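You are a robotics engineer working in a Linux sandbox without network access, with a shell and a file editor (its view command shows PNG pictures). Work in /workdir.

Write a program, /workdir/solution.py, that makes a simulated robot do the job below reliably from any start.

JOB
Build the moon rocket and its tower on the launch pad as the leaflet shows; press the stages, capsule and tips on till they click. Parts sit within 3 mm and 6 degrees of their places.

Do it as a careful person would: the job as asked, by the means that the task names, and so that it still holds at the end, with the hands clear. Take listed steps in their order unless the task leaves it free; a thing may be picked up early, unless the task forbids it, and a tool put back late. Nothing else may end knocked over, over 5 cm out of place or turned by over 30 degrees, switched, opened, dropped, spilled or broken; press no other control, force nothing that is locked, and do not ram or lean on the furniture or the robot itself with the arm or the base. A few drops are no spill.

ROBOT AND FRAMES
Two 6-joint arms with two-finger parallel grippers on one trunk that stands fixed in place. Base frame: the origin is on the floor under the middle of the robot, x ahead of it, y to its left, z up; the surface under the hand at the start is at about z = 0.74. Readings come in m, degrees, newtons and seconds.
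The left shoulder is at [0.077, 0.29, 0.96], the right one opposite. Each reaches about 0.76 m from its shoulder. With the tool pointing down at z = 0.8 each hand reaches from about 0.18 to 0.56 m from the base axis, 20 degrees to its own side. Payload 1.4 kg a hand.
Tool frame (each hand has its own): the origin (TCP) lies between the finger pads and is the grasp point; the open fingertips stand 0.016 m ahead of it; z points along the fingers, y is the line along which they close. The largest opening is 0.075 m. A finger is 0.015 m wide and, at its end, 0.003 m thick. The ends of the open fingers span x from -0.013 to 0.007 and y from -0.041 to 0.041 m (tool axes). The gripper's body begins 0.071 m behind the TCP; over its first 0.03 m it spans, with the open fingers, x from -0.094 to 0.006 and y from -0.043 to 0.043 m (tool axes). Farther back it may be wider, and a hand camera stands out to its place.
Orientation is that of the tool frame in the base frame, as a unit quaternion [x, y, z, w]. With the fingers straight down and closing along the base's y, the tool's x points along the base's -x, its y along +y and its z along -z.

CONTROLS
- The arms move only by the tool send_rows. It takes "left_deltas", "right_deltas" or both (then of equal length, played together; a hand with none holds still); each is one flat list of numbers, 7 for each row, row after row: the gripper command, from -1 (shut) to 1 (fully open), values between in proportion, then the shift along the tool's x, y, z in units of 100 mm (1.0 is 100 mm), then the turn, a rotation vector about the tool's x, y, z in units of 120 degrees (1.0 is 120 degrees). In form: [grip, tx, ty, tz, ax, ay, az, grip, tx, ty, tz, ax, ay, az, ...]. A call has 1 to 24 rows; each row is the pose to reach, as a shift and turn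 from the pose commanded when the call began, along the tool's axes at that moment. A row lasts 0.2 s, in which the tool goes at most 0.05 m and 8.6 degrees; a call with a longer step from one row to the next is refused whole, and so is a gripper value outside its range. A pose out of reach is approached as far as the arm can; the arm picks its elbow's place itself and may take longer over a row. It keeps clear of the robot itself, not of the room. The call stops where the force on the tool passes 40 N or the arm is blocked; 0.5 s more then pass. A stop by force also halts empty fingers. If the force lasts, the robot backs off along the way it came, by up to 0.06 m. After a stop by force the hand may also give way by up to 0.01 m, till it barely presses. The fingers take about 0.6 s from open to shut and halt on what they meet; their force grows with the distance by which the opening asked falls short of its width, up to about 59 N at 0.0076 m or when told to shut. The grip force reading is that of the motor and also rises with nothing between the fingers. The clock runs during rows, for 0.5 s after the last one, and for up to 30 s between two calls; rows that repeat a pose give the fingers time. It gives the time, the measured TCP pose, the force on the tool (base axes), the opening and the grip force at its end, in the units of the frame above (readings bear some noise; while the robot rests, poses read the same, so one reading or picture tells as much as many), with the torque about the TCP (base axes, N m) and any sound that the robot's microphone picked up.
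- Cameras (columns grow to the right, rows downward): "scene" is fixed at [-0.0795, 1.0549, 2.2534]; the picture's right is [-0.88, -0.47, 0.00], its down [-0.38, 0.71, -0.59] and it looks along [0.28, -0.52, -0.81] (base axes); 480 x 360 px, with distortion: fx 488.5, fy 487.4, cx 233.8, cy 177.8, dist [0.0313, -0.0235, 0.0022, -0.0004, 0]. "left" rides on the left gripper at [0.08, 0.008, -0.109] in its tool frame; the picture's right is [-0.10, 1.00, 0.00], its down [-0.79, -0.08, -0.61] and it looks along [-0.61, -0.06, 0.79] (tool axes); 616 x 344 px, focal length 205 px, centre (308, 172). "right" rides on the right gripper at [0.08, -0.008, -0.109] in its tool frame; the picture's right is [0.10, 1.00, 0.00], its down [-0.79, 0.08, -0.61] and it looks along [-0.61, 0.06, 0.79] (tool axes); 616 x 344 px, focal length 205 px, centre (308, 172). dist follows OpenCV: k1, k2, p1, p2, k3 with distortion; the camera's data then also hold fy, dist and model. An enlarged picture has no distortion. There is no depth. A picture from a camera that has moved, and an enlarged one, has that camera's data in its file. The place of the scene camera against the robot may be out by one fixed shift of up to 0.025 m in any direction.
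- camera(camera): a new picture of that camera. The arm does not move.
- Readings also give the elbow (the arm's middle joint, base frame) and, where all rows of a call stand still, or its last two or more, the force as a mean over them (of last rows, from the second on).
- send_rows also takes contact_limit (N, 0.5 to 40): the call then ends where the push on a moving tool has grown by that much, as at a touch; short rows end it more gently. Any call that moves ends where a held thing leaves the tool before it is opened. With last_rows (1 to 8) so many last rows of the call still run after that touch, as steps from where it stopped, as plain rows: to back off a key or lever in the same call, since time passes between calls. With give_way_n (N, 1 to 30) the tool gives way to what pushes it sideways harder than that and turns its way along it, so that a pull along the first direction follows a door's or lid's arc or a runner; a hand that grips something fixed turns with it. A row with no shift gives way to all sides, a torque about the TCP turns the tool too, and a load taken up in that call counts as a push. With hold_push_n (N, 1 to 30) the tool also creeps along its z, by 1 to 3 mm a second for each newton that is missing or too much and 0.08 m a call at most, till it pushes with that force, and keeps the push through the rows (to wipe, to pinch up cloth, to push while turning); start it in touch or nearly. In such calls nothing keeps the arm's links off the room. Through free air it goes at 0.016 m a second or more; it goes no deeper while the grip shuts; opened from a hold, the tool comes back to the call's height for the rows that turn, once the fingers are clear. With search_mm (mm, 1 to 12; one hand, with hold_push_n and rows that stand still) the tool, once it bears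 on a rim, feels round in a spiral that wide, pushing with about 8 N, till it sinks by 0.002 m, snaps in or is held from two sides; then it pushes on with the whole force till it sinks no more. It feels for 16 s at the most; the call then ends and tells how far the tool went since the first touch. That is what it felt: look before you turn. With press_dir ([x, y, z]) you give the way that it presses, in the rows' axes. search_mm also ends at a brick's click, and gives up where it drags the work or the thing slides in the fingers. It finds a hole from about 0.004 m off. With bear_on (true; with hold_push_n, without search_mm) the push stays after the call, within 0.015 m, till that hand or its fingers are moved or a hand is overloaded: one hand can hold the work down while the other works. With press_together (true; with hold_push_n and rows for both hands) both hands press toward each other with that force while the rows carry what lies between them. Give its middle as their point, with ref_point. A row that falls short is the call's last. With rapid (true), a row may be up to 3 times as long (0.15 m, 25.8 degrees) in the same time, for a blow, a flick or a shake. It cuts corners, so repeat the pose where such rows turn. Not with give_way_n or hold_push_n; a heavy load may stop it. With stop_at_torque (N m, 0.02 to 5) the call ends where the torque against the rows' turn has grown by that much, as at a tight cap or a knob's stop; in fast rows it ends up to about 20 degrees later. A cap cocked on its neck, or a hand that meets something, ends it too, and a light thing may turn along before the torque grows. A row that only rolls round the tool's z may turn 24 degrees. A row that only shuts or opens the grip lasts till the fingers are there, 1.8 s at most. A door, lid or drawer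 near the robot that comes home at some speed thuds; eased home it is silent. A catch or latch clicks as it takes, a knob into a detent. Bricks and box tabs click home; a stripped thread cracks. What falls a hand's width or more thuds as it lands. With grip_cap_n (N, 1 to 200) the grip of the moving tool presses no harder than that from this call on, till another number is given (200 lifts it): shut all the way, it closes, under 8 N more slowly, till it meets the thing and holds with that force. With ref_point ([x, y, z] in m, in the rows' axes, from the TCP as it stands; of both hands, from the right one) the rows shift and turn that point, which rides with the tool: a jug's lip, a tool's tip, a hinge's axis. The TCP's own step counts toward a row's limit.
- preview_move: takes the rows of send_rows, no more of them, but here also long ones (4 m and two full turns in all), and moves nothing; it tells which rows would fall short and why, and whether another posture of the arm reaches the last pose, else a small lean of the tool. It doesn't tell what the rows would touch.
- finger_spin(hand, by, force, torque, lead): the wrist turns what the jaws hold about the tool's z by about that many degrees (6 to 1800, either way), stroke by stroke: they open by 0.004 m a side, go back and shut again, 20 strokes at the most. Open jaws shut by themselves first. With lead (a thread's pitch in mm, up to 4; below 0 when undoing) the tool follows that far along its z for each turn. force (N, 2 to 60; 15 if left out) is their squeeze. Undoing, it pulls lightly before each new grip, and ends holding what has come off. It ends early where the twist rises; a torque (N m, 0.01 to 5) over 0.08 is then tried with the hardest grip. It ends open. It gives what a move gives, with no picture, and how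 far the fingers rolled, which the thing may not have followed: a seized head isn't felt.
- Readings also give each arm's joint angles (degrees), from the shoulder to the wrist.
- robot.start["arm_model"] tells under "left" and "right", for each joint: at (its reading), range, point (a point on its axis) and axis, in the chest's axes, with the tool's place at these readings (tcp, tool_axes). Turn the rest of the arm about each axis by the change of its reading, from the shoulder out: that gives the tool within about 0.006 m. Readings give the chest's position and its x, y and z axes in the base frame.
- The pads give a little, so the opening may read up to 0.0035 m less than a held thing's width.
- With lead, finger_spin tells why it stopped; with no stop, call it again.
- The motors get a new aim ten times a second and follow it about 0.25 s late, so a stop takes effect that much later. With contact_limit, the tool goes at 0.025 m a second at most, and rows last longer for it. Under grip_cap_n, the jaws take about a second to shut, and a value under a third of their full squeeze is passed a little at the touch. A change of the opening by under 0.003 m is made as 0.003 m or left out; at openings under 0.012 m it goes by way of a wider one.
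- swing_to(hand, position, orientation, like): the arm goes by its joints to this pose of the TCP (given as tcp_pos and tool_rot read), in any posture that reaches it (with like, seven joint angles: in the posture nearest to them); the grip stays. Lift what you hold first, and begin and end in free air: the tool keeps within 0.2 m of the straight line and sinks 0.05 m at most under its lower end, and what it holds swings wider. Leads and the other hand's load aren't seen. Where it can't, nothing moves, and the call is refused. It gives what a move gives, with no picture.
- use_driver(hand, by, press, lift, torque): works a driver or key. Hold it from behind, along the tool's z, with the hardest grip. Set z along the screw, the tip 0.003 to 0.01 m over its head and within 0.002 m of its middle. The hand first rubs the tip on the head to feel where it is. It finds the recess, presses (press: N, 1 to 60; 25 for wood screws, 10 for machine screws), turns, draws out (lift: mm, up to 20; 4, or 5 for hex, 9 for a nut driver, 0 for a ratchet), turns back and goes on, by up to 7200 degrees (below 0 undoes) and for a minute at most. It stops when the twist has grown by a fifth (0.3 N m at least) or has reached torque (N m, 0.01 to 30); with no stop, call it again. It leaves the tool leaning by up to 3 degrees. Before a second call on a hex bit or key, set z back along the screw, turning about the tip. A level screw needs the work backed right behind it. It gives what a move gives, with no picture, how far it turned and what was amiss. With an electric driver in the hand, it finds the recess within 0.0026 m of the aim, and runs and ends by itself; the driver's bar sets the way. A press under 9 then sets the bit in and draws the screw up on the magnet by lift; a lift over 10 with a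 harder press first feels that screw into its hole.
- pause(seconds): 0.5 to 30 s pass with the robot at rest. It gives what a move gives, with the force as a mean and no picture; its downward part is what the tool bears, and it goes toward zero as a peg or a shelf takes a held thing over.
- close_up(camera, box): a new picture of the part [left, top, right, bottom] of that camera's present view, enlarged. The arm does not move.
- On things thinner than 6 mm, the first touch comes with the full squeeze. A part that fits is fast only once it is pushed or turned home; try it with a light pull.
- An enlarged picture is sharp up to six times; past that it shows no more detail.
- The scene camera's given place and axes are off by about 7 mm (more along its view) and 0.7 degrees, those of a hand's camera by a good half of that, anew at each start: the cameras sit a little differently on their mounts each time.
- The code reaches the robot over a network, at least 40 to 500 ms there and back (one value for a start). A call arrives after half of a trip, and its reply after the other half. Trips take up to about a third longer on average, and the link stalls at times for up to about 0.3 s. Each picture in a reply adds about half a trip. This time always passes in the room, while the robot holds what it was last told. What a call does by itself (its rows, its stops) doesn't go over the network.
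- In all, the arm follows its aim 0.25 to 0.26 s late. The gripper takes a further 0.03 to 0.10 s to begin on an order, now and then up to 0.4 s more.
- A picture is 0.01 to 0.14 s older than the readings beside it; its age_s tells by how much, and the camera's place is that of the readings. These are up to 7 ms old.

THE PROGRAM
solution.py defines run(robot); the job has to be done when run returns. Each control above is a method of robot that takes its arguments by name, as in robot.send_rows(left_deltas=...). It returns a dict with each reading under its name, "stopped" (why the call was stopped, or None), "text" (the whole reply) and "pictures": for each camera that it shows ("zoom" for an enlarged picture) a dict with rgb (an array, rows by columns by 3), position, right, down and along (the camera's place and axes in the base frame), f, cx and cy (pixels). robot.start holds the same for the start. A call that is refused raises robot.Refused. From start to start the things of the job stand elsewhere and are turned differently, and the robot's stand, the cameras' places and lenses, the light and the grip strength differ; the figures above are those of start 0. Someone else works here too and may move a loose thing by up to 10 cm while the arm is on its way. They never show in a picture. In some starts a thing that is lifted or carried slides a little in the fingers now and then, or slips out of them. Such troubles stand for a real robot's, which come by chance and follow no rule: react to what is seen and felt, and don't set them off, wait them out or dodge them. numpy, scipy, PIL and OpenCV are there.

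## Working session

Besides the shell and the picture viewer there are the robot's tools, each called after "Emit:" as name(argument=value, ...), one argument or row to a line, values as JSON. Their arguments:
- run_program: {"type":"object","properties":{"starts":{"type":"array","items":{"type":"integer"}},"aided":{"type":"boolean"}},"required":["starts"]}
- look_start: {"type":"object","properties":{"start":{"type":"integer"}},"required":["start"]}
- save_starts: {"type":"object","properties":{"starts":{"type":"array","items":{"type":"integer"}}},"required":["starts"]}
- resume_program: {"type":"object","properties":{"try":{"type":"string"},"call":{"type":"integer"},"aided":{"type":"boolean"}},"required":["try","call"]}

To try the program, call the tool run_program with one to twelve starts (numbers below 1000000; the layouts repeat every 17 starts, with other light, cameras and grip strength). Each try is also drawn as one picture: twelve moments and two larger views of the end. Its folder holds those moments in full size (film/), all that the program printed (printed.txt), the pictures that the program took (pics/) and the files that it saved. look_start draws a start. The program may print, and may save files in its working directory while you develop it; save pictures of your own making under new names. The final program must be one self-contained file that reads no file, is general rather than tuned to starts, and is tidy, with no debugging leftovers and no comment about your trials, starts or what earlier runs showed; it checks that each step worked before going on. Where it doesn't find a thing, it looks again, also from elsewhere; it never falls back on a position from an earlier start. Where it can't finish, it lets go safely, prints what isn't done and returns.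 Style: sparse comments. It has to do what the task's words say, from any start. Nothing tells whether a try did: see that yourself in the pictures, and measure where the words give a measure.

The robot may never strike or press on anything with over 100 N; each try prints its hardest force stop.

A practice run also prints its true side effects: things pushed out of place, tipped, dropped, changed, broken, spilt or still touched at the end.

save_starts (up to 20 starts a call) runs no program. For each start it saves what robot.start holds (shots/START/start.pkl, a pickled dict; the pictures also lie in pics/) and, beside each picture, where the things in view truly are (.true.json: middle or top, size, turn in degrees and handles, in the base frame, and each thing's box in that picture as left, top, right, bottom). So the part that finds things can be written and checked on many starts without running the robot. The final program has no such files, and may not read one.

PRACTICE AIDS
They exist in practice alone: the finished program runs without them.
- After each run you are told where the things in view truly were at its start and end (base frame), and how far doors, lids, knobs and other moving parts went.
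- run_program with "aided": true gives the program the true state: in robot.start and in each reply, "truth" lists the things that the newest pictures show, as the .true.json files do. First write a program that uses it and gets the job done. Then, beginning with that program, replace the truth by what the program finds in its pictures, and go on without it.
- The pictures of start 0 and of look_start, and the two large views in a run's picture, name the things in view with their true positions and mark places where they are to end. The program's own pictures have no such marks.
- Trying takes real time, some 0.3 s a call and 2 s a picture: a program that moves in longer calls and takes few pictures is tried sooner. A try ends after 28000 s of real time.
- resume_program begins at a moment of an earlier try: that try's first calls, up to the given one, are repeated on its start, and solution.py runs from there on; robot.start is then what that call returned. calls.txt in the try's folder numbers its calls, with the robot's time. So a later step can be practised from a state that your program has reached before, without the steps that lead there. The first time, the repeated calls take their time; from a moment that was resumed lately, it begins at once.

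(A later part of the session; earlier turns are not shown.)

```bash
cd /workdir/dev; cat arm.py plan.py
```

```text
from room import *

STIFFNESS = np.array([80.0, 80, 80, 10.5, 10.5, 10.5])
DRAG = rad([[-0.27, -1.0, -0.56, -0.42, -0.38, -0.35], [0.29, 0.72, 0.42, 0.42, 0.4, 0.35]])
OPEN, SQUEEZE = 0.075, 24
LOG = []
WIDTH, HEIGHT, FOCAL = 616, 344, 205


class Setback(Exception):
    """A move went wrong; it is planned anew."""


class Impasse(Exception):
    """The job cannot be finished."""


class Arm:
    """One arm, driven in joint space; q is where the joints are, aim where they are told to be."""

    def __init__(self, robot, hand):
        self.robot, self.hand = robot, hand
        self.cal, self.eye = Calibration(hand), MOUNT[hand]
        self.q = read_joints(robot.start, hand)
        self.aim, self.play = self.q.copy(), np.zeros(6)
        self.opening, self.width = OPEN, robot.start[hand + '_width']
        self.force, self.clicked, self.stopped = np.zeros(3), False, None
        self.held, self.hold, self.cast, self.bias = None, None, np.zeros(2), np.zeros(6)
        self.at_rest, self.doubt = True, 0.0

    def tool(self, q=None):
        """The true pose of the TCP, now or at the given joint readings."""
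        return (self.cal.camera(self.q, self.play) if q is None else self.cal.camera(q)) @ inv(self.eye)

    def joints(self, T):
        """Joint readings that bring the TCP to the true pose T."""
        q = ik(self.hand, inv(self.cal.base()) @ T @ (self.eye @ inv(self.cal.mount())))
        return q - self.cal.bend(q - self.cal.bend(q))

    def take(self, reply, path=()):
        for q in (*path, read_joints(reply, self.hand)):
            self.play = np.clip(self.play + (q - self.q) / PLAY, -1, 1)
            self.q = q
        self.width = reply[self.hand + '_width']
        self.force = np.array(reply.get(self.hand + '_mean force', reply[self.hand + '_contact_force']))
        self.clicked |= any(sound in str(reply.get('heard')) for sound in ('snap', 'click'))
        if reply['stopped']:
            self.aim, self.doubt = self.q.copy(), 4.0
        if 'crash' in str(reply.get('heard')):
            raise Impasse('something has broken')
        if self.held and (self.width < 0.0015 or 'left the tool' in str(reply['stopped'])):
            thing, self.held = self.held, None
            thing.T, thing.lost = self.tool() @ self.hold, True
            raise Setback('the %s has slipped out of the fingers' % thing.kind.name)

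    def send(self, aims, opening=None, **options):
        """One row for each set of joint angles. False if the robot stopped on the way."""
        self.opening = self.opening if opening is None else float(np.clip(opening, 0, OPEN))
        aims = np.clip(aims, Q_MIN, Q_MAX)
        for chunk in np.array_split(aims, (len(aims) + 23) // 24):
            D = inv(fk(self.hand, self.aim)) @ fk(self.hand, chunk)
            rows = np.c_[np.full(len(D), 2 * self.opening / OPEN - 1), D[:, :3, 3] / 0.1, deg(logr(D[:, :3, :3])) / 120]
            reply = self.robot.send_rows(**{self.hand + '_deltas': rows.ravel().tolist()}, **options)
            far = np.abs(chunk[-1] - self.aim).max() > rad(4) and norm(reply[self.hand + '_contact_force']) < 5
            self.aim, self.at_rest, self.stopped = chunk[-1], False, reply['stopped']
            self.take(reply, chunk[:-1] + read_joints(reply, self.hand) - chunk[-1] if far and not reply['stopped'] else ())
            if self.stopped:
                self.rest()
                return False
        return True

    def follow(self, path, speed=0.04, opening=None, free=True, **options):
        """Along a polyline of joint angles, at so many m a row, easing in and out and allowing for friction."""
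        nodes = np.vstack([self.q, path])
        dense = np.vstack([nodes[:1]] + [np.linspace(a, b, 13)[1:] for a, b in zip(nodes, nodes[1:])])
        T = fk(self.hand, dense)
        step = inv(T[:-1]) @ T[1:]
        length = np.maximum(norm(step[:, :3, 3], axis=1), norm(logr(step[:, :3, :3]), axis=1) * 0.04 / rad(7))
        along = np.r_[0, np.cumsum(length + 1e-9)]
        count = int(np.ceil(along[-1] / speed + 2))
        k = np.arange(count)
        pace = np.minimum(1, np.minimum((k + 0.7) / 2, (count - k - 0.5) / 2.5))
        at = np.cumsum(pace) / pace.sum() * along[-1]
        qs = np.stack([np.interp(at, along, column) for column in dense.T], 1)
        self.bias = self.bias * np.exp(-np.abs(qs[-1] - self.q).max() / rad(25))
        lead, aims = self.aim - self.q, []
        for a, b in zip(np.vstack([self.q, qs]), qs):
            wanted = np.where(b > a, DRAG[1], DRAG[0]) + self.bias
            lead = lead + (wanted - lead) * np.minimum(1, np.abs(b - a) / rad(0.05))
            aims.append(b + lead)
        done = self.send(self.spaced(aims), opening, **options)
        if done and free:
            # A stop leaves the robot's aim unknown; it is learnt from how the next moves end.
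            self.doubt /= 1 + self.doubt
            self.aim = self.aim - self.doubt * (qs[-1] - self.q)
            self.bias = np.clip(self.bias + 0.4 * (1 - self.doubt) * (qs[-1] - self.q), -rad(1), rad(1))
        if LOG is not None: LOG.append((self.hand, nodes[0], qs[-1], self.aim, self.q, free, len(aims)))
        return done

    def spaced(self, aims):
        """The same aims, with rows put in where a step would be too long."""
        out = [self.aim]
        for aim in aims:
            step = gap(fk(self.hand, out[-1]), fk(self.hand, aim))
            n = int(max(norm(step[:3]) / 0.047, norm(step[3:]) / rad(8.1)) + 1)
            out += list(np.linspace(out[-1], aim, n + 1)[1:])
        return np.array(out[1:])

    def line(self, T, speed=0.02, opening=None, free=True):
        A = self.tool()
        step = gap(A, T)
        count = int(norm(step[:3]) / 0.015) + 1
        path = self.joints(np.array([moved(A, step * k / count) for k in range(1, count + 1)]))
        path = path[~np.isnan(path).any(1)]
        return len(path) > 0 and self.follow(path + self.slack(path[-1]), speed, opening, free)

    def reach(self, T, speed):
        """A straight move that has to arrive."""
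        for _ in range(2):
            if not self.line(T, speed):
                break
            if norm(gap(self.tool(), T)[:3]) < 0.007:
                return
        raise Setback('the %s hand did not get there' % self.hand)

    def settle(self, T, within, tries=3):
        """Each short move ends a little off anew, the more so as the arm is stretched."""
        for k in range(tries):
            if norm(gap(self.tool(), T) * np.repeat([1, 0.04], 3)) > within * 1.3 ** k * np.interp(self.q[2], rad([36, 45, 65]), (3.5, 1.6, 1)):
                self.line(T, 0.006)

    def push(self, T, forces, point=None, opening=None):
        """Aims so far beyond the pose that the point, or else what is held, presses with each of the forces in turn."""
        q = self.joints(T)
        if np.isnan(q).any():
            raise Setback('the %s hand cannot press there' % self.hand)
        J = jacobian(self.hand, q, (T @ self.hold)[:3, 3] if point is None else point)
        down = np.linalg.solve(J, -np.eye(6)[2])
        lead = DRAG.mean(0) + np.clip(down / 0.5, -1, 1) * np.diff(DRAG, axis=0) / 2
        return self.send(self.spaced(q + np.array(forces) @ J[:3] / STIFFNESS + lead + self.bias), opening)

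    def slack(self, q):
        """What a joint has to go beyond q for its link to get there."""
        return -self.cal.p[24:30] * np.sign(q - self.q - self.cal.p[24:30] * self.play)

    def grip(self, opening, rows=2):
        return self.send([self.aim] * rows, opening, grip_cap_n=SQUEEZE)

    def rest(self):
        for _ in range(0 if self.at_rest else 5):
            before = self.q
            self.take(self.robot.pause(seconds=0.5))
            if np.abs(self.q - before).max() < rad(0.15):
                break
        self.at_rest = True

    def picture(self, centre=(WIDTH / 2, HEIGHT / 2), zoom=1.0):
        self.rest()
        if zoom < 1.05:
            picture = self.robot.camera(camera=self.hand)['pictures'][self.hand]
        else:
            half = np.array([WIDTH, HEIGHT]) / zoom / 2
            centre = np.clip(centre, half, (WIDTH, HEIGHT) - half)
            picture = self.robot.close_up(camera=self.hand, box=[*(centre - half).tolist(), *(centre + half).tolist()])['pictures']['zoom']
        view = View(picture, self.cal.camera(self.q, self.play), self.cast)
        view.near = [(gripper_shape(self.width), view.T @ inv(self.eye), -0.0015)]
        return view

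    def pixels(self, P, C=None):
        P = apply(inv(self.cal.camera(self.q, self.play) if C is None else C), P)
        return P[..., :2] / np.maximum(P[..., 2:], 0.01) * FOCAL + (WIDTH / 2, HEIGHT / 2)

    def look(self, P, margin=8, most=6.0):
        """The most enlarged picture that holds the points."""
        uv = np.clip(self.pixels(P), 0, (WIDTH, HEIGHT))
        low, high = uv.min(0) - margin, uv.max(0) + margin
        return self.picture((low + high) / 2, min(most, *((WIDTH, HEIGHT) / (high - low))))

    def tiles(self):
        return [self.picture((u, v), 2.2) for v in (78, 200) for u in (173, 443)]

    def recalibrate(self, views):
        """Sharpens the calibration by the mat's grid, where these fresh pictures show it."""
        found = grid_pose(views, views[0].T)
        if found and norm(gap(views[0].T, found[0])[3:]) < rad(1.5):
            self.cal.seen.append((self.q, self.play, *found))
            self.cal.fit()
        return [v.posed(self.cal.camera(self.q, self.play)) for v in views]

    def calibrate(self, stops):
        """First calibration from the pictures of several stops. Returns those pictures, placed by the grid."""
        grids = [None] * len(stops)
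        for k in [*range(len(stops))] * 2:
            q, play, views = stops[k]
            found = None if grids[k] else grid_pose(views, self.cal.camera(q, play))
            if found and (found[1] > 0.02 or self.cal.seen):
                grids[k] = found
                self.cal.seen.append((q, play, *found))
                self.cal.fit(True)
        out = []
        for (q, play, views), found in zip(stops, grids):
            C = self.cal.camera(q, play)
            error = gap(C, found[0] if found else C)
            out += [v.posed(moved(C, np.r_[wrap(error[:2], 0.01), error[2:]])) for v in views]
        fingers, bare = gripper_shape(self.width), [v.posed(np.eye(4)) for v in out[:12]]
        for v in bare:
            v.near = []
        steps = sorted(apply(inv(self.eye), lattice((-0.01, -0.008), (0.011, 0.009), 0.004).reshape(-1, 3)) - inv(self.eye)[:3, 3], key=norm)
        self.eye = inv(fit_round(fingers, inv(self.eye), 0.68, steps, bare, (0.004,) * 3 + (0.012,) * 3, 0.005).T)
        self.cast = colour_cast(out)
        for v in out:
            v.cast, v.near = self.cast, [(fingers, v.T @ inv(self.eye), -0.0015)]
        return out

    def shift_frame(self, step):
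        self.cal.seen = [(q, play, shift(*step) @ C, *rest) for q, play, C, *rest in self.cal.seen]
        self.cal.p[:2] += step
        self.cal.mean[:2] += step
from find import *
from arm import *

TRUNK = Shape().box(-200, 140, -420, 420, 0, 950, False).done()
BACK, LIFT = 0.05, 0.018
HOP = 1.0


def hand_spheres():
    """Rows of x, y, z and radius in the tool's frame, and the side to which the opening moves the sphere."""
    rows = []
    for z in (16, 12.5, 9, 5, 1, -3, -8, -13, -19, -26, -34, -43, -53, -62):
        thick = np.interp(z, (-55, -12.5, 16), (25.5, 7.7, 2.9)) / 2
        far = np.interp(z, (-52, -45, -35, -25, -15, -5, 5, 17.5), (-95, -80, -61, -48, -37, -28, -19, -8))
        for t in np.linspace(0, 1, 4 if z > 10 else 6):
            r = max(1.45, thick * (1 - 0.5 * t))
            rows += [((6 - r) * (1 - t) + (far + r) * t, side * r, z, r, side / MM) for side in (-1, 1)]
    rows += [(x, y, -79, 15, 0) for x in np.linspace(-83, -5, 5) for y in np.linspace(-32, 32, 4)]
    rows += [(-44, 0, z, 36, 0) for z in range(-110, -200, -28)] + [(x, 0, -125, 15, 0) for x in (0, 20, 40, 60)]
    return np.array(rows + [(89, y, -121, 26, 0) for y in (-8, 8)]) * MM


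HAND = hand_spheres()
LIMB_RADII = np.array([50, 42, 42, 42, 42, 47, 35, 35, 35, 35, 35]) * MM


def hand_points(T, opening):
    columns = np.concatenate([T[..., :3, :], T[..., :3, 1:2] * np.asarray(opening)[..., None, None] / 2], -1)
    return np.swapaxes(columns @ np.c_[HAND[:, :3], np.ones(len(HAND)), HAND[:, 4]].T, -1, -2)


def limb_points(arm, q):
    """Centres of spheres along the forearm and the wrist."""
    F = arm.cal.base() @ np.stack(frames(arm.hand, q + arm.cal.p[6:12])[2:5:2])
    forearm = [(0, 0, 0)] + [(-FORE_OFF, 0, z) for z in np.linspace(0.04, FORE, 5)]
    return np.concatenate([apply(F[0], forearm), apply(F[1], np.outer(np.linspace(-0.07, 0.07, 5), EX))], -2)


class Space:
    """The room and the bodies in it, as obstacles."""

    def __init__(self, room, bodies):
        self.room = room
        self.bodies = [(shape, inv(T), P.min(0), P.max(0)) for shape, T in bodies for P in [apply(T, shape.points)]]

    def clearance(self, P, radii, most=0.02, floor=2.5):
        """The least distance of each set of spheres; that from the floor counts so many times, or not at all."""
        radii = radii + np.zeros(P.shape[1])
        lows, highs = P - radii[:, None] - most, P + radii[:, None] + most
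        d = np.minimum((P[..., 2] - self.room.floor(P, 0.003) - radii) * floor, most) if floor else np.full(P.shape[:2], most)
        lowest, highest = lows.min((0, 1), initial=9), highs.max((0, 1), initial=-9)
        for shape, back, low, high in self.bodies:
            if (lowest < high).all() and (highest > low).all():
                near = lows[..., 2] < high[2]
                for k in (0, 1):
                    near &= (lows[..., k] < high[k]) & (highs[..., k] > low[k])
                i, j = np.divmod(np.flatnonzero(near), len(radii))
                if len(i):
                    d[i, j] = np.minimum(d[i, j], shape.distance(apply(back, P[i, j])) - radii[j])
        return d.min(-1)

    def hand(self, T, opening, **options):
        opening = np.broadcast_to(opening, len(T))
        return np.concatenate([self.clearance(hand_points(T[k:k + 200], opening[k:k + 200]), HAND[:, 3], **options)
                               for k in range(0, len(T) + 1, 200)])

    def along(self, arm, qs):
        """Clearance of the whole arm and of what it holds, at each set of joint angles."""
        T, options = arm.tool(qs), dict(most=0.03, floor=1)
        d = np.minimum(self.hand(T, max(arm.opening, arm.width), **options), self.clearance(limb_points(arm, qs), LIMB_RADII, **options))
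        if arm.held:
            d = np.minimum(d, self.clearance(apply(T @ arm.hold, arm.held.kind.skin), 0.0, **options))
        return d

    def route(self, arm, goal):
        """Joint angles to pass on a free way to the goal; None if there is none."""
        ends, rng = np.array([arm.q, goal]), np.random.default_rng(1)
        T = arm.tool(ends)
        tight = self.along(arm, ends) - 0.001
        vias = [[q] for q in ends]
        for q, Te, out in zip(ends, T, vias):
            for height in (0.04, 0.09, 0.16):
                out += [arm.joints(shift(z=height) @ Te), arm.joints(shift(z=height / 2) @ Te @ shift(z=-height / 2))]
            out += [q + (rad([0, -10, 90, 70, 0, 0]) - q) * (0, k, k, k, k, 0) for k in (0.3, 0.6, 1)]
            out += [q + rng.normal(rad([0, -12, -8, 0, 0, 0]), rad([15, 10, 12, 15, 15, 25])) for _ in range(8)]
        known = {}

        def slack(a, b):
            if (id(a), id(b)) not in known:
                qs = np.linspace(a, b, int(np.abs(b - a).max() / rad(2.5)) + 2)
                apart = norm(arm.tool(qs)[:, None, :3, 3] - T[:, :3, 3], axis=2) + 0.05 * np.abs(qs[:, None] - ends).max(2)
                known[id(a), id(b)] = (self.along(arm, qs) - np.minimum((tight + 0.15 * apart).min(1), 0.025)).min()
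            return known[id(a), id(b)]

        ways = [[vias[0][0], a, b, vias[1][0]] for a, b in product(*vias) if min(joint_room(a), joint_room(b)) >= 0]
        ways.sort(key=lambda way: norm(np.diff(way, axis=0) * (1, 1, 1, 0.6, 0.5, 0.4), axis=1).sum())
        for least in (0, -0.006):
            for way in ways:
                if all(slack(way[k], way[k + 1]) >= least for k in (0, 2, 1)):
                    return way[1:]
        return None


class Holds:
    """Ways to hold a kind of part: poses of the tool in the part's frame, with the width and a cost for each."""

    def __init__(self, kind, found):
        self.kind, (self.H, self.width, self.cost) = kind, map(np.array, zip(*found))
        self.spins = turn(2, np.linspace(0, 2 * np.pi, kind.fold or 24, endpoint=False))


def gripping(kind, grips, steepest, on_pad=((-1, 6), (-1, 11)), askew=()):
    """A grip is (x, y, lowest z, highest z, direction of closing, width, heights to aim at, cost), in mm and degrees."""
    found = []
    for x, y, low, high, closing, width, heights, cost in grips:
        line = np.array([(x, y, z) for z in np.arange(low + 0.25, high, 0.5)]) * MM
        for z, tilt, (across, depth) in product(heights, np.arange(-steepest, steepest + 1, 7.5), on_pad):
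            H = shift(x * MM, y * MM, z * MM) @ turn(2, rad(closing - 90)) @ turn(1, rad(180 + tilt)) @ shift(-across * MM, 0, -depth * MM)
            u, _, w = apply(inv(H), line).T / MM
            touch = 0.5 * ((u > -8) & (u < 5.5) & (w > -10) & (w < 16)).sum()
            if touch >= min(6, (high - low) / 2):
                found.append((H, width * MM, cost + 0.5 * np.exp((6 - touch) / 3) + 0.04 * max(0, depth - 9) * abs(np.sin(rad(tilt)))))
    for angle, side, tilt, (across, depth) in product(askew, (-1, 1), (0, 15, -15, 30, -30, 37.5, -37.5, -45, -52.5), on_pad[1:]):
        for A in turn(0, rad([side * angle, side * angle + 180])):
            P = kind.shape.points[np.abs(kind.shape.points[:, 0]) < 1e-6]
            along = P @ A[:3, 1]
            middle = (P[along < along.min() + 1e-4].mean(0) + P[along > along.max() - 1e-4].mean(0)) / 2
            found.append((shift(*middle) @ A @ turn(1, rad(90 + tilt)) @ shift(-across * MM, 0, -depth * MM), np.ptp(along), 0.5 + 0.04 * depth))

    def fits(H, width, _):
        P = hand_points(H @ shift(z=-np.array([0, 0.01, 0.025])), width + 0.001)
        return (kind.shape.distance(P) - HAND[:, 3] > 0.006 * (HAND[:, 4] == 0)).all()
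    return Holds(kind, [hold for hold in found if fits(*hold)])


def bearing(kind, height, width, most_tilt, most_lean=0):
    """The fingertips stand on a ledge at either side of the part."""
    found = []
    for tilt, lean in product(*(np.arange(-most, most + 1, 7.5) for most in (most_tilt, most_lean))):
        H = turn(0, rad(lean)) @ turn(1, rad(180 + tilt))
        ends = apply(H, [(-0.0066, 0, 0.016), (0.0054, 0, 0.016)])
        found.append((shift(*height * MM * EZ - np.average(ends, 0, np.exp(-ends[:, 2] / 0.002))) @ H, width * MM, 0.6 * (tilt / min(most_tilt, 30)) ** 2))
    return Holds(kind, found)


HOLDS = {holds.kind: holds for holds in (
    gripping(TAIL, [(0, 0, 0, 48, c, 44, (28, 38), 0.001 * abs(c)) for c in (-50, -25, 0, 25, 50)], 90),
    gripping(FIN, [(0, y, 12, top, c, 4, (top - 18, top - 10), 0) for y, top in ((-2, 54), (6, 46), (14, 36)) for c in (0, 180)], 45),
    gripping(BOOSTER, [(0, 17, 12, 122, c, 25, (100, 112), 0) for c in (0, 180)] + [(0, 0, 12, 122, 90, 59, (35, 75, 95, 112), 0.15)]
             + [(0, 0, 12, 122, 90 + c, 25 + 34 * np.cos(rad(c)), (35, 70, 105), 0.5 + abs(c) / 40) for c in (-16, -8, 8, 16)], 90),
    gripping(FIRST, [(0, 0, 10, 84, 90, 44, (45, 62, 75), 0), (0, 0, 84, 108, 90, 24, (92, 99), 0.1)], 105),
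    gripping(YOKE, [(0, 0, 0, 14, c, 44, (7, 9, 11), 0.005 * abs(c - 90)) for c in (75, 90, 105)], 45),
    gripping(TIP, [(0, 0, 0, 14, 90, 25, (7, 9, 11), 0)], 135, ((-1, 6), (-1, 11), (-1, 13)), (45, 67, 90)),
    gripping(SECOND, [(0, 0, 26, 46, 90, 35, (36, 40), 0), (0, 0, 0, 14, 90, 44, (7, 10), 0.15)], 135, askew=(65, 90)),
    gripping(CAPSULE, [(0, 0, 0, 11, 90, 35, (5.5, 7, 9), 0), (0, 0, 27, 34, 90, 7, (31.5, 33), 2)], 135, ((-1, 6), (-1, 11), (1, 14)), (90,)),
    gripping(SPIKE, [(0, 0, 0, 16, 90, 15, (8, 11), 0)], 135, ((-1, 6), (-1, 11), (-1, 13), (2.5, 13), (-5, 13)), (75, 90)),
    gripping(TOWER, [(0, 0, 0, 170, 90, 22, (115, 140, 158), 0)], 90))}
LEDGES = {holds.kind: holds for holds in (
    bearing(FIRST, 84, 27, 45), bearing(TIP, 32, 8, 7.5, 22.5), bearing(SECOND, 46, 19, 45), bearing(CAPSULE, 27, 9.5, 45))}
LEANS = {TIP: (7, 14, 21), SPIKE: (4, 8), CAPSULE: (10, 20, 30), SECOND: (7, 14)}


class Planner:
    """Chooses the arm and hold that take a part to its seat, by way of free spots on the mat where needed."""

    def __init__(self, arms, holds, spaces):
        self.arms, self.kind, self.holds, self.spaces = arms, holds.kind, holds, spaces

    def rate(self, poses, step=None, among=True, rise=None):
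        """The cost of each arm's being at each of the part's poses with each hold, at the step's seat or else on the table."""
        holds, around = self.holds, self.spaces[None]
        rise, tight, press, care = (rise or step.rise, 0.0025, 0.3 * step.clicks, 1) if step else (LIFT, 0.004, 0, 0.4)
        cost = np.full((len(poses), len(self.arms), len(holds.H)), np.inf)
        level = poses[:, 2, :3] @ holds.H[:, :3, 1].T
        i, j = np.nonzero((poses[:, 2, :3] @ holds.H[:, :3, 2].T < -0.25) & (np.abs(level) < 0.55) & among)
        T = poses[i] @ holds.H[j]
        lowest = T[:, 2, :3] @ HAND[:, :3].T + T[:, 2, 3:] + np.outer(T[:, 2, 1] * holds.width[j] / 2, HAND[:, 4]) - HAND[:, 3]
        keep = lowest.min(1) > around.room.floor(poses[i, :3, 3], -0.03) - 0.002
        i, j, T = i[keep], j[keep], T[keep]
        q = np.array([arm.joints(T) for arm in self.arms])
        keep = (joint_room(q) > rad(5)).any(0)
        i, j, T, q, free = i[keep], j[keep], T[keep], q[:, keep], np.full(keep.sum(), 1.0)
        for up, back, widen in ((0, 0, 0.004), (0, 0, 0), (0, 0.015, 0.004), (0, 0.04, 0.004), (LIFT, 0, 0)):
            free = np.minimum(free, around.hand(shift(z=up) @ T @ shift(z=-back), holds.width[j] + widen))
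            keep = free > -0.003
            i, j, T, q, free = i[keep], j[keep], T[keep], q[:, keep], free[keep]
        for a, arm in enumerate(self.arms):
            room = leeway(arm.hand, np.array([q[a], arm.joints(T @ shift(z=-BACK)), arm.joints(shift(z=rise) @ T)])).min(0)
            k = np.nonzero(room > rad(4))[0]
            limbs = limb_points(arm, q[a, k])
            wide = np.minimum(self.spaces[arm].clearance(limbs, LIMB_RADII, floor=1), self.spaces[arm, 'robot'].hand(T[k], holds.width[j[k]], floor=0))
            lever = norm(limbs[:, 5, :2] - poses[i[k], :2, 3], axis=1)
            awkward = (1.2 + 0.8 * care) * np.exp((rad(36) - q[a, k, 2]) / rad(7)) + 2 * care * np.maximum(0, T[k, 2, :3] @ arm.eye[:3, 2] + 0.4)
            cost[i[k], a, j[k]] = (1.5 * np.exp(-free[k] / tight) + 3 * (free[k] < 0.0003) + 3 * (free[k] < -0.0012) + 0.8 * np.exp((rad(4) - room[k]) / rad(7)) + 2 * level[i[k], j[k]] ** 2 + awkward
                                   + 0.3 * (1 + T[k, 2, 2]) + press * (lever / 0.1) ** 2 + np.where(wide > 0.004, np.exp(-np.abs(wide) / 0.005), np.inf))
        return cost.reshape(len(poses), -1)

    def spots(self, count):
        space = self.spaces[None]
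        P = lattice(space.room.low + 0.03, space.room.high - 0.025, 0.01, MAT_Z + 0.012).reshape(-1, 3)
        free = space.clearance(P[:, None], 0.0, 0.08, 0)
        between = np.mean([arm.cal.base()[:3, 3] + BASE[arm.hand] for arm in self.arms], 0) + 0.32 * EX
        worth = np.where(free > norm(self.kind.shape.high[:2]) * 0.75 + 0.014, free - 0.2 * norm((P - between)[:, :2], axis=1), -np.inf)
        out = []
        while len(out) < count and worth.max() > -np.inf:
            out.append((*P[np.argmax(worth), :2], MAT_Z))
            worth[norm(P - P[np.argmax(worth)], axis=1) < 0.045] = -np.inf
        return out

    def stopovers(self, spot, rest):
        """For each way to rest at the spot: the costs of picking up and of setting down, and the poses to set down."""
        kind, spins, upright = self.kind, self.holds.spins, rest[2, 2] > 0.99
        yaws = np.arange(0, 2 * np.pi / (kind.fold or 24) - 0.01 if upright else 6.28, rad(22.5 if upright else 30))
        states = shift(*spot) @ turn(2, yaws) @ rest
        free = self.spaces[None].clearance(apply(states, kind.skin) + EZ * 0.001, 0.0, floor=0)
        out = []
        for state, room in zip(states[free > 0.008], free[free > 0.008]):
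            poses = state @ spins
            pick = self.rate(poses) + np.exp(-room / 0.006)
            place = pick + upright * 10 * np.exp(-15 * (kind.shape.high - kind.shape.middle)[:2].min() / kind.shape.middle[2])
            for lean in LEANS.get(kind, ()) if upright else ():
                for side in (-1, 1):
                    tipped = turn(1, rad(side * lean))
                    leaning = shift(z=-apply(tipped, kind.shape.points)[:, 2].min()) @ state @ spins @ tipped
                    flat = (side * self.holds.H[:, 0, 2] > 0.7) & (place.min(0).reshape(len(self.arms), -1).min(0) > 1)
                    place = np.vstack([place, self.rate(leaning, among=flat) + 0.8 * (lean / LEANS[kind][-1]) ** 2])
                    poses = np.concatenate([poses, leaning])
            out.append((pick.min(0), place.min(0), poses[place.argmin(0)], state))
        return out

    def fees(self, shunned):
        """What it costs to take each hold with each arm; more where a move like it has failed."""
        fee = HOP + np.tile(self.holds.cost, (len(self.arms), 1))
        for move in shunned:
            apart = norm(logr(move.H[:3, :3].T @ self.holds.H[:, :3, :3]), axis=1)
            fee[self.arms.index(move.arm)] += 1.2 * np.exp(-apart / rad(25))
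        return fee.ravel()

    def visit(self, T, step, shunned=()):
        """The best way to get at a part that stays on its seat."""
        poses = T @ self.holds.spins
        cost = self.rate(poses, step, rise=0.004) + self.fees(shunned)
        k, a, j = np.unravel_index(np.argmin(cost), (len(poses), len(self.arms), len(self.holds.H)))
        return Move(self.arms[a], self.holds.H[j], self.holds.width[j], poses[k], None, None, cost.min()) if cost.min() < np.inf else None

    def turned(self, T):
        """All the poses in which the part looks the same."""
        lying = not self.kind.fold and abs(T[2, 2]) < 0.99
        return (frame_z(T[:3, 2], -EZ, T[:3, 3]) if lying else T) @ self.holds.spins

    def access(self, T, step=None):
        """What the best hold on the part costs where it is."""
        return (self.rate(self.turned(T), step) + self.fees(())).min()

    def plan(self, T, seat, step, shunned=(), taker=None):
        """The first move: arm, hold, the part's pose as it is taken and as it is left, and how it will rest.

        With a taker, the planner for things as they stand now, the part is only put by for a later step."""
        kind, spins = self.kind, self.holds.spins
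        fee, start, end = self.fees(shunned), (taker or self).rate(self.turned(T)), self.rate(seat @ spins, step)
        stops = [(np.full(len(fee), np.inf), end.min(0), (seat @ spins)[end.argmin(0)], None)]
        batches = [(spot, kind.rests[0]) for spot in self.spots(10)] + [(spot, rest) for rest in kind.rests[1:2] for spot in self.spots(4)]
        for k in range(len(batches) + 1):
            pick, place, onward = np.array([s[0] for s in stops]), np.array([s[1] for s in stops]), np.r_[0, [np.inf] * (len(stops) - 1)]
            for _ in range(3):
                onward[1:] = (pick + fee + (place + onward[:, None]).min(0)).min(1)[1:]
            onward[0] = np.inf if taker else 0
            total = start.min(0) + fee + (place + onward[:, None]).min(0)
            if k == len(batches) or total.min() < 2.1 + (0.9 + 0.1 * k) * (k > 2):
                break
            stops += self.stopovers(*batches[k])
        best = np.argmin(total)
        if np.isinf(total[best]):
            return None
        stop = stops[np.argmin(place[:, best] + onward)]
        a, j = divmod(best, len(self.holds.H))
        return Move(self.arms[a], self.holds.H[j], self.holds.width[j], self.turned(T)[np.argmin(start[:, best])], stop[2][best], stop[3], total[best])

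    def way_out(self, arm):
        """A move that leaves the part on the mat as it now sits in the fingers."""
        self.arms, self.holds = [arm], Holds(self.kind, [(inv(arm.hold), arm.width + 0.001, 0)])
        stops = [(place[0] + 0.7 * k + 3 * norm((state - arm.tool())[:2, 3]), end[0], state) for k, rest in enumerate(self.kind.rests[:2])
                 for spot in self.spots(5) for _, place, end, state in self.stopovers(spot, rest)]
        cost, end, state = min(stops, key=lambda s: s[0], default=(np.inf, None, None))
        return Move(arm, self.holds.H[0], arm.width, None, end, state, cost) if cost < np.inf else None


class Move:
    def __init__(self, arm, H, width, start, end, rest, cost):
        self.arm, self.H, self.width, self.start, self.end, self.rest, self.cost = arm, H, width, start, end, rest, cost
```

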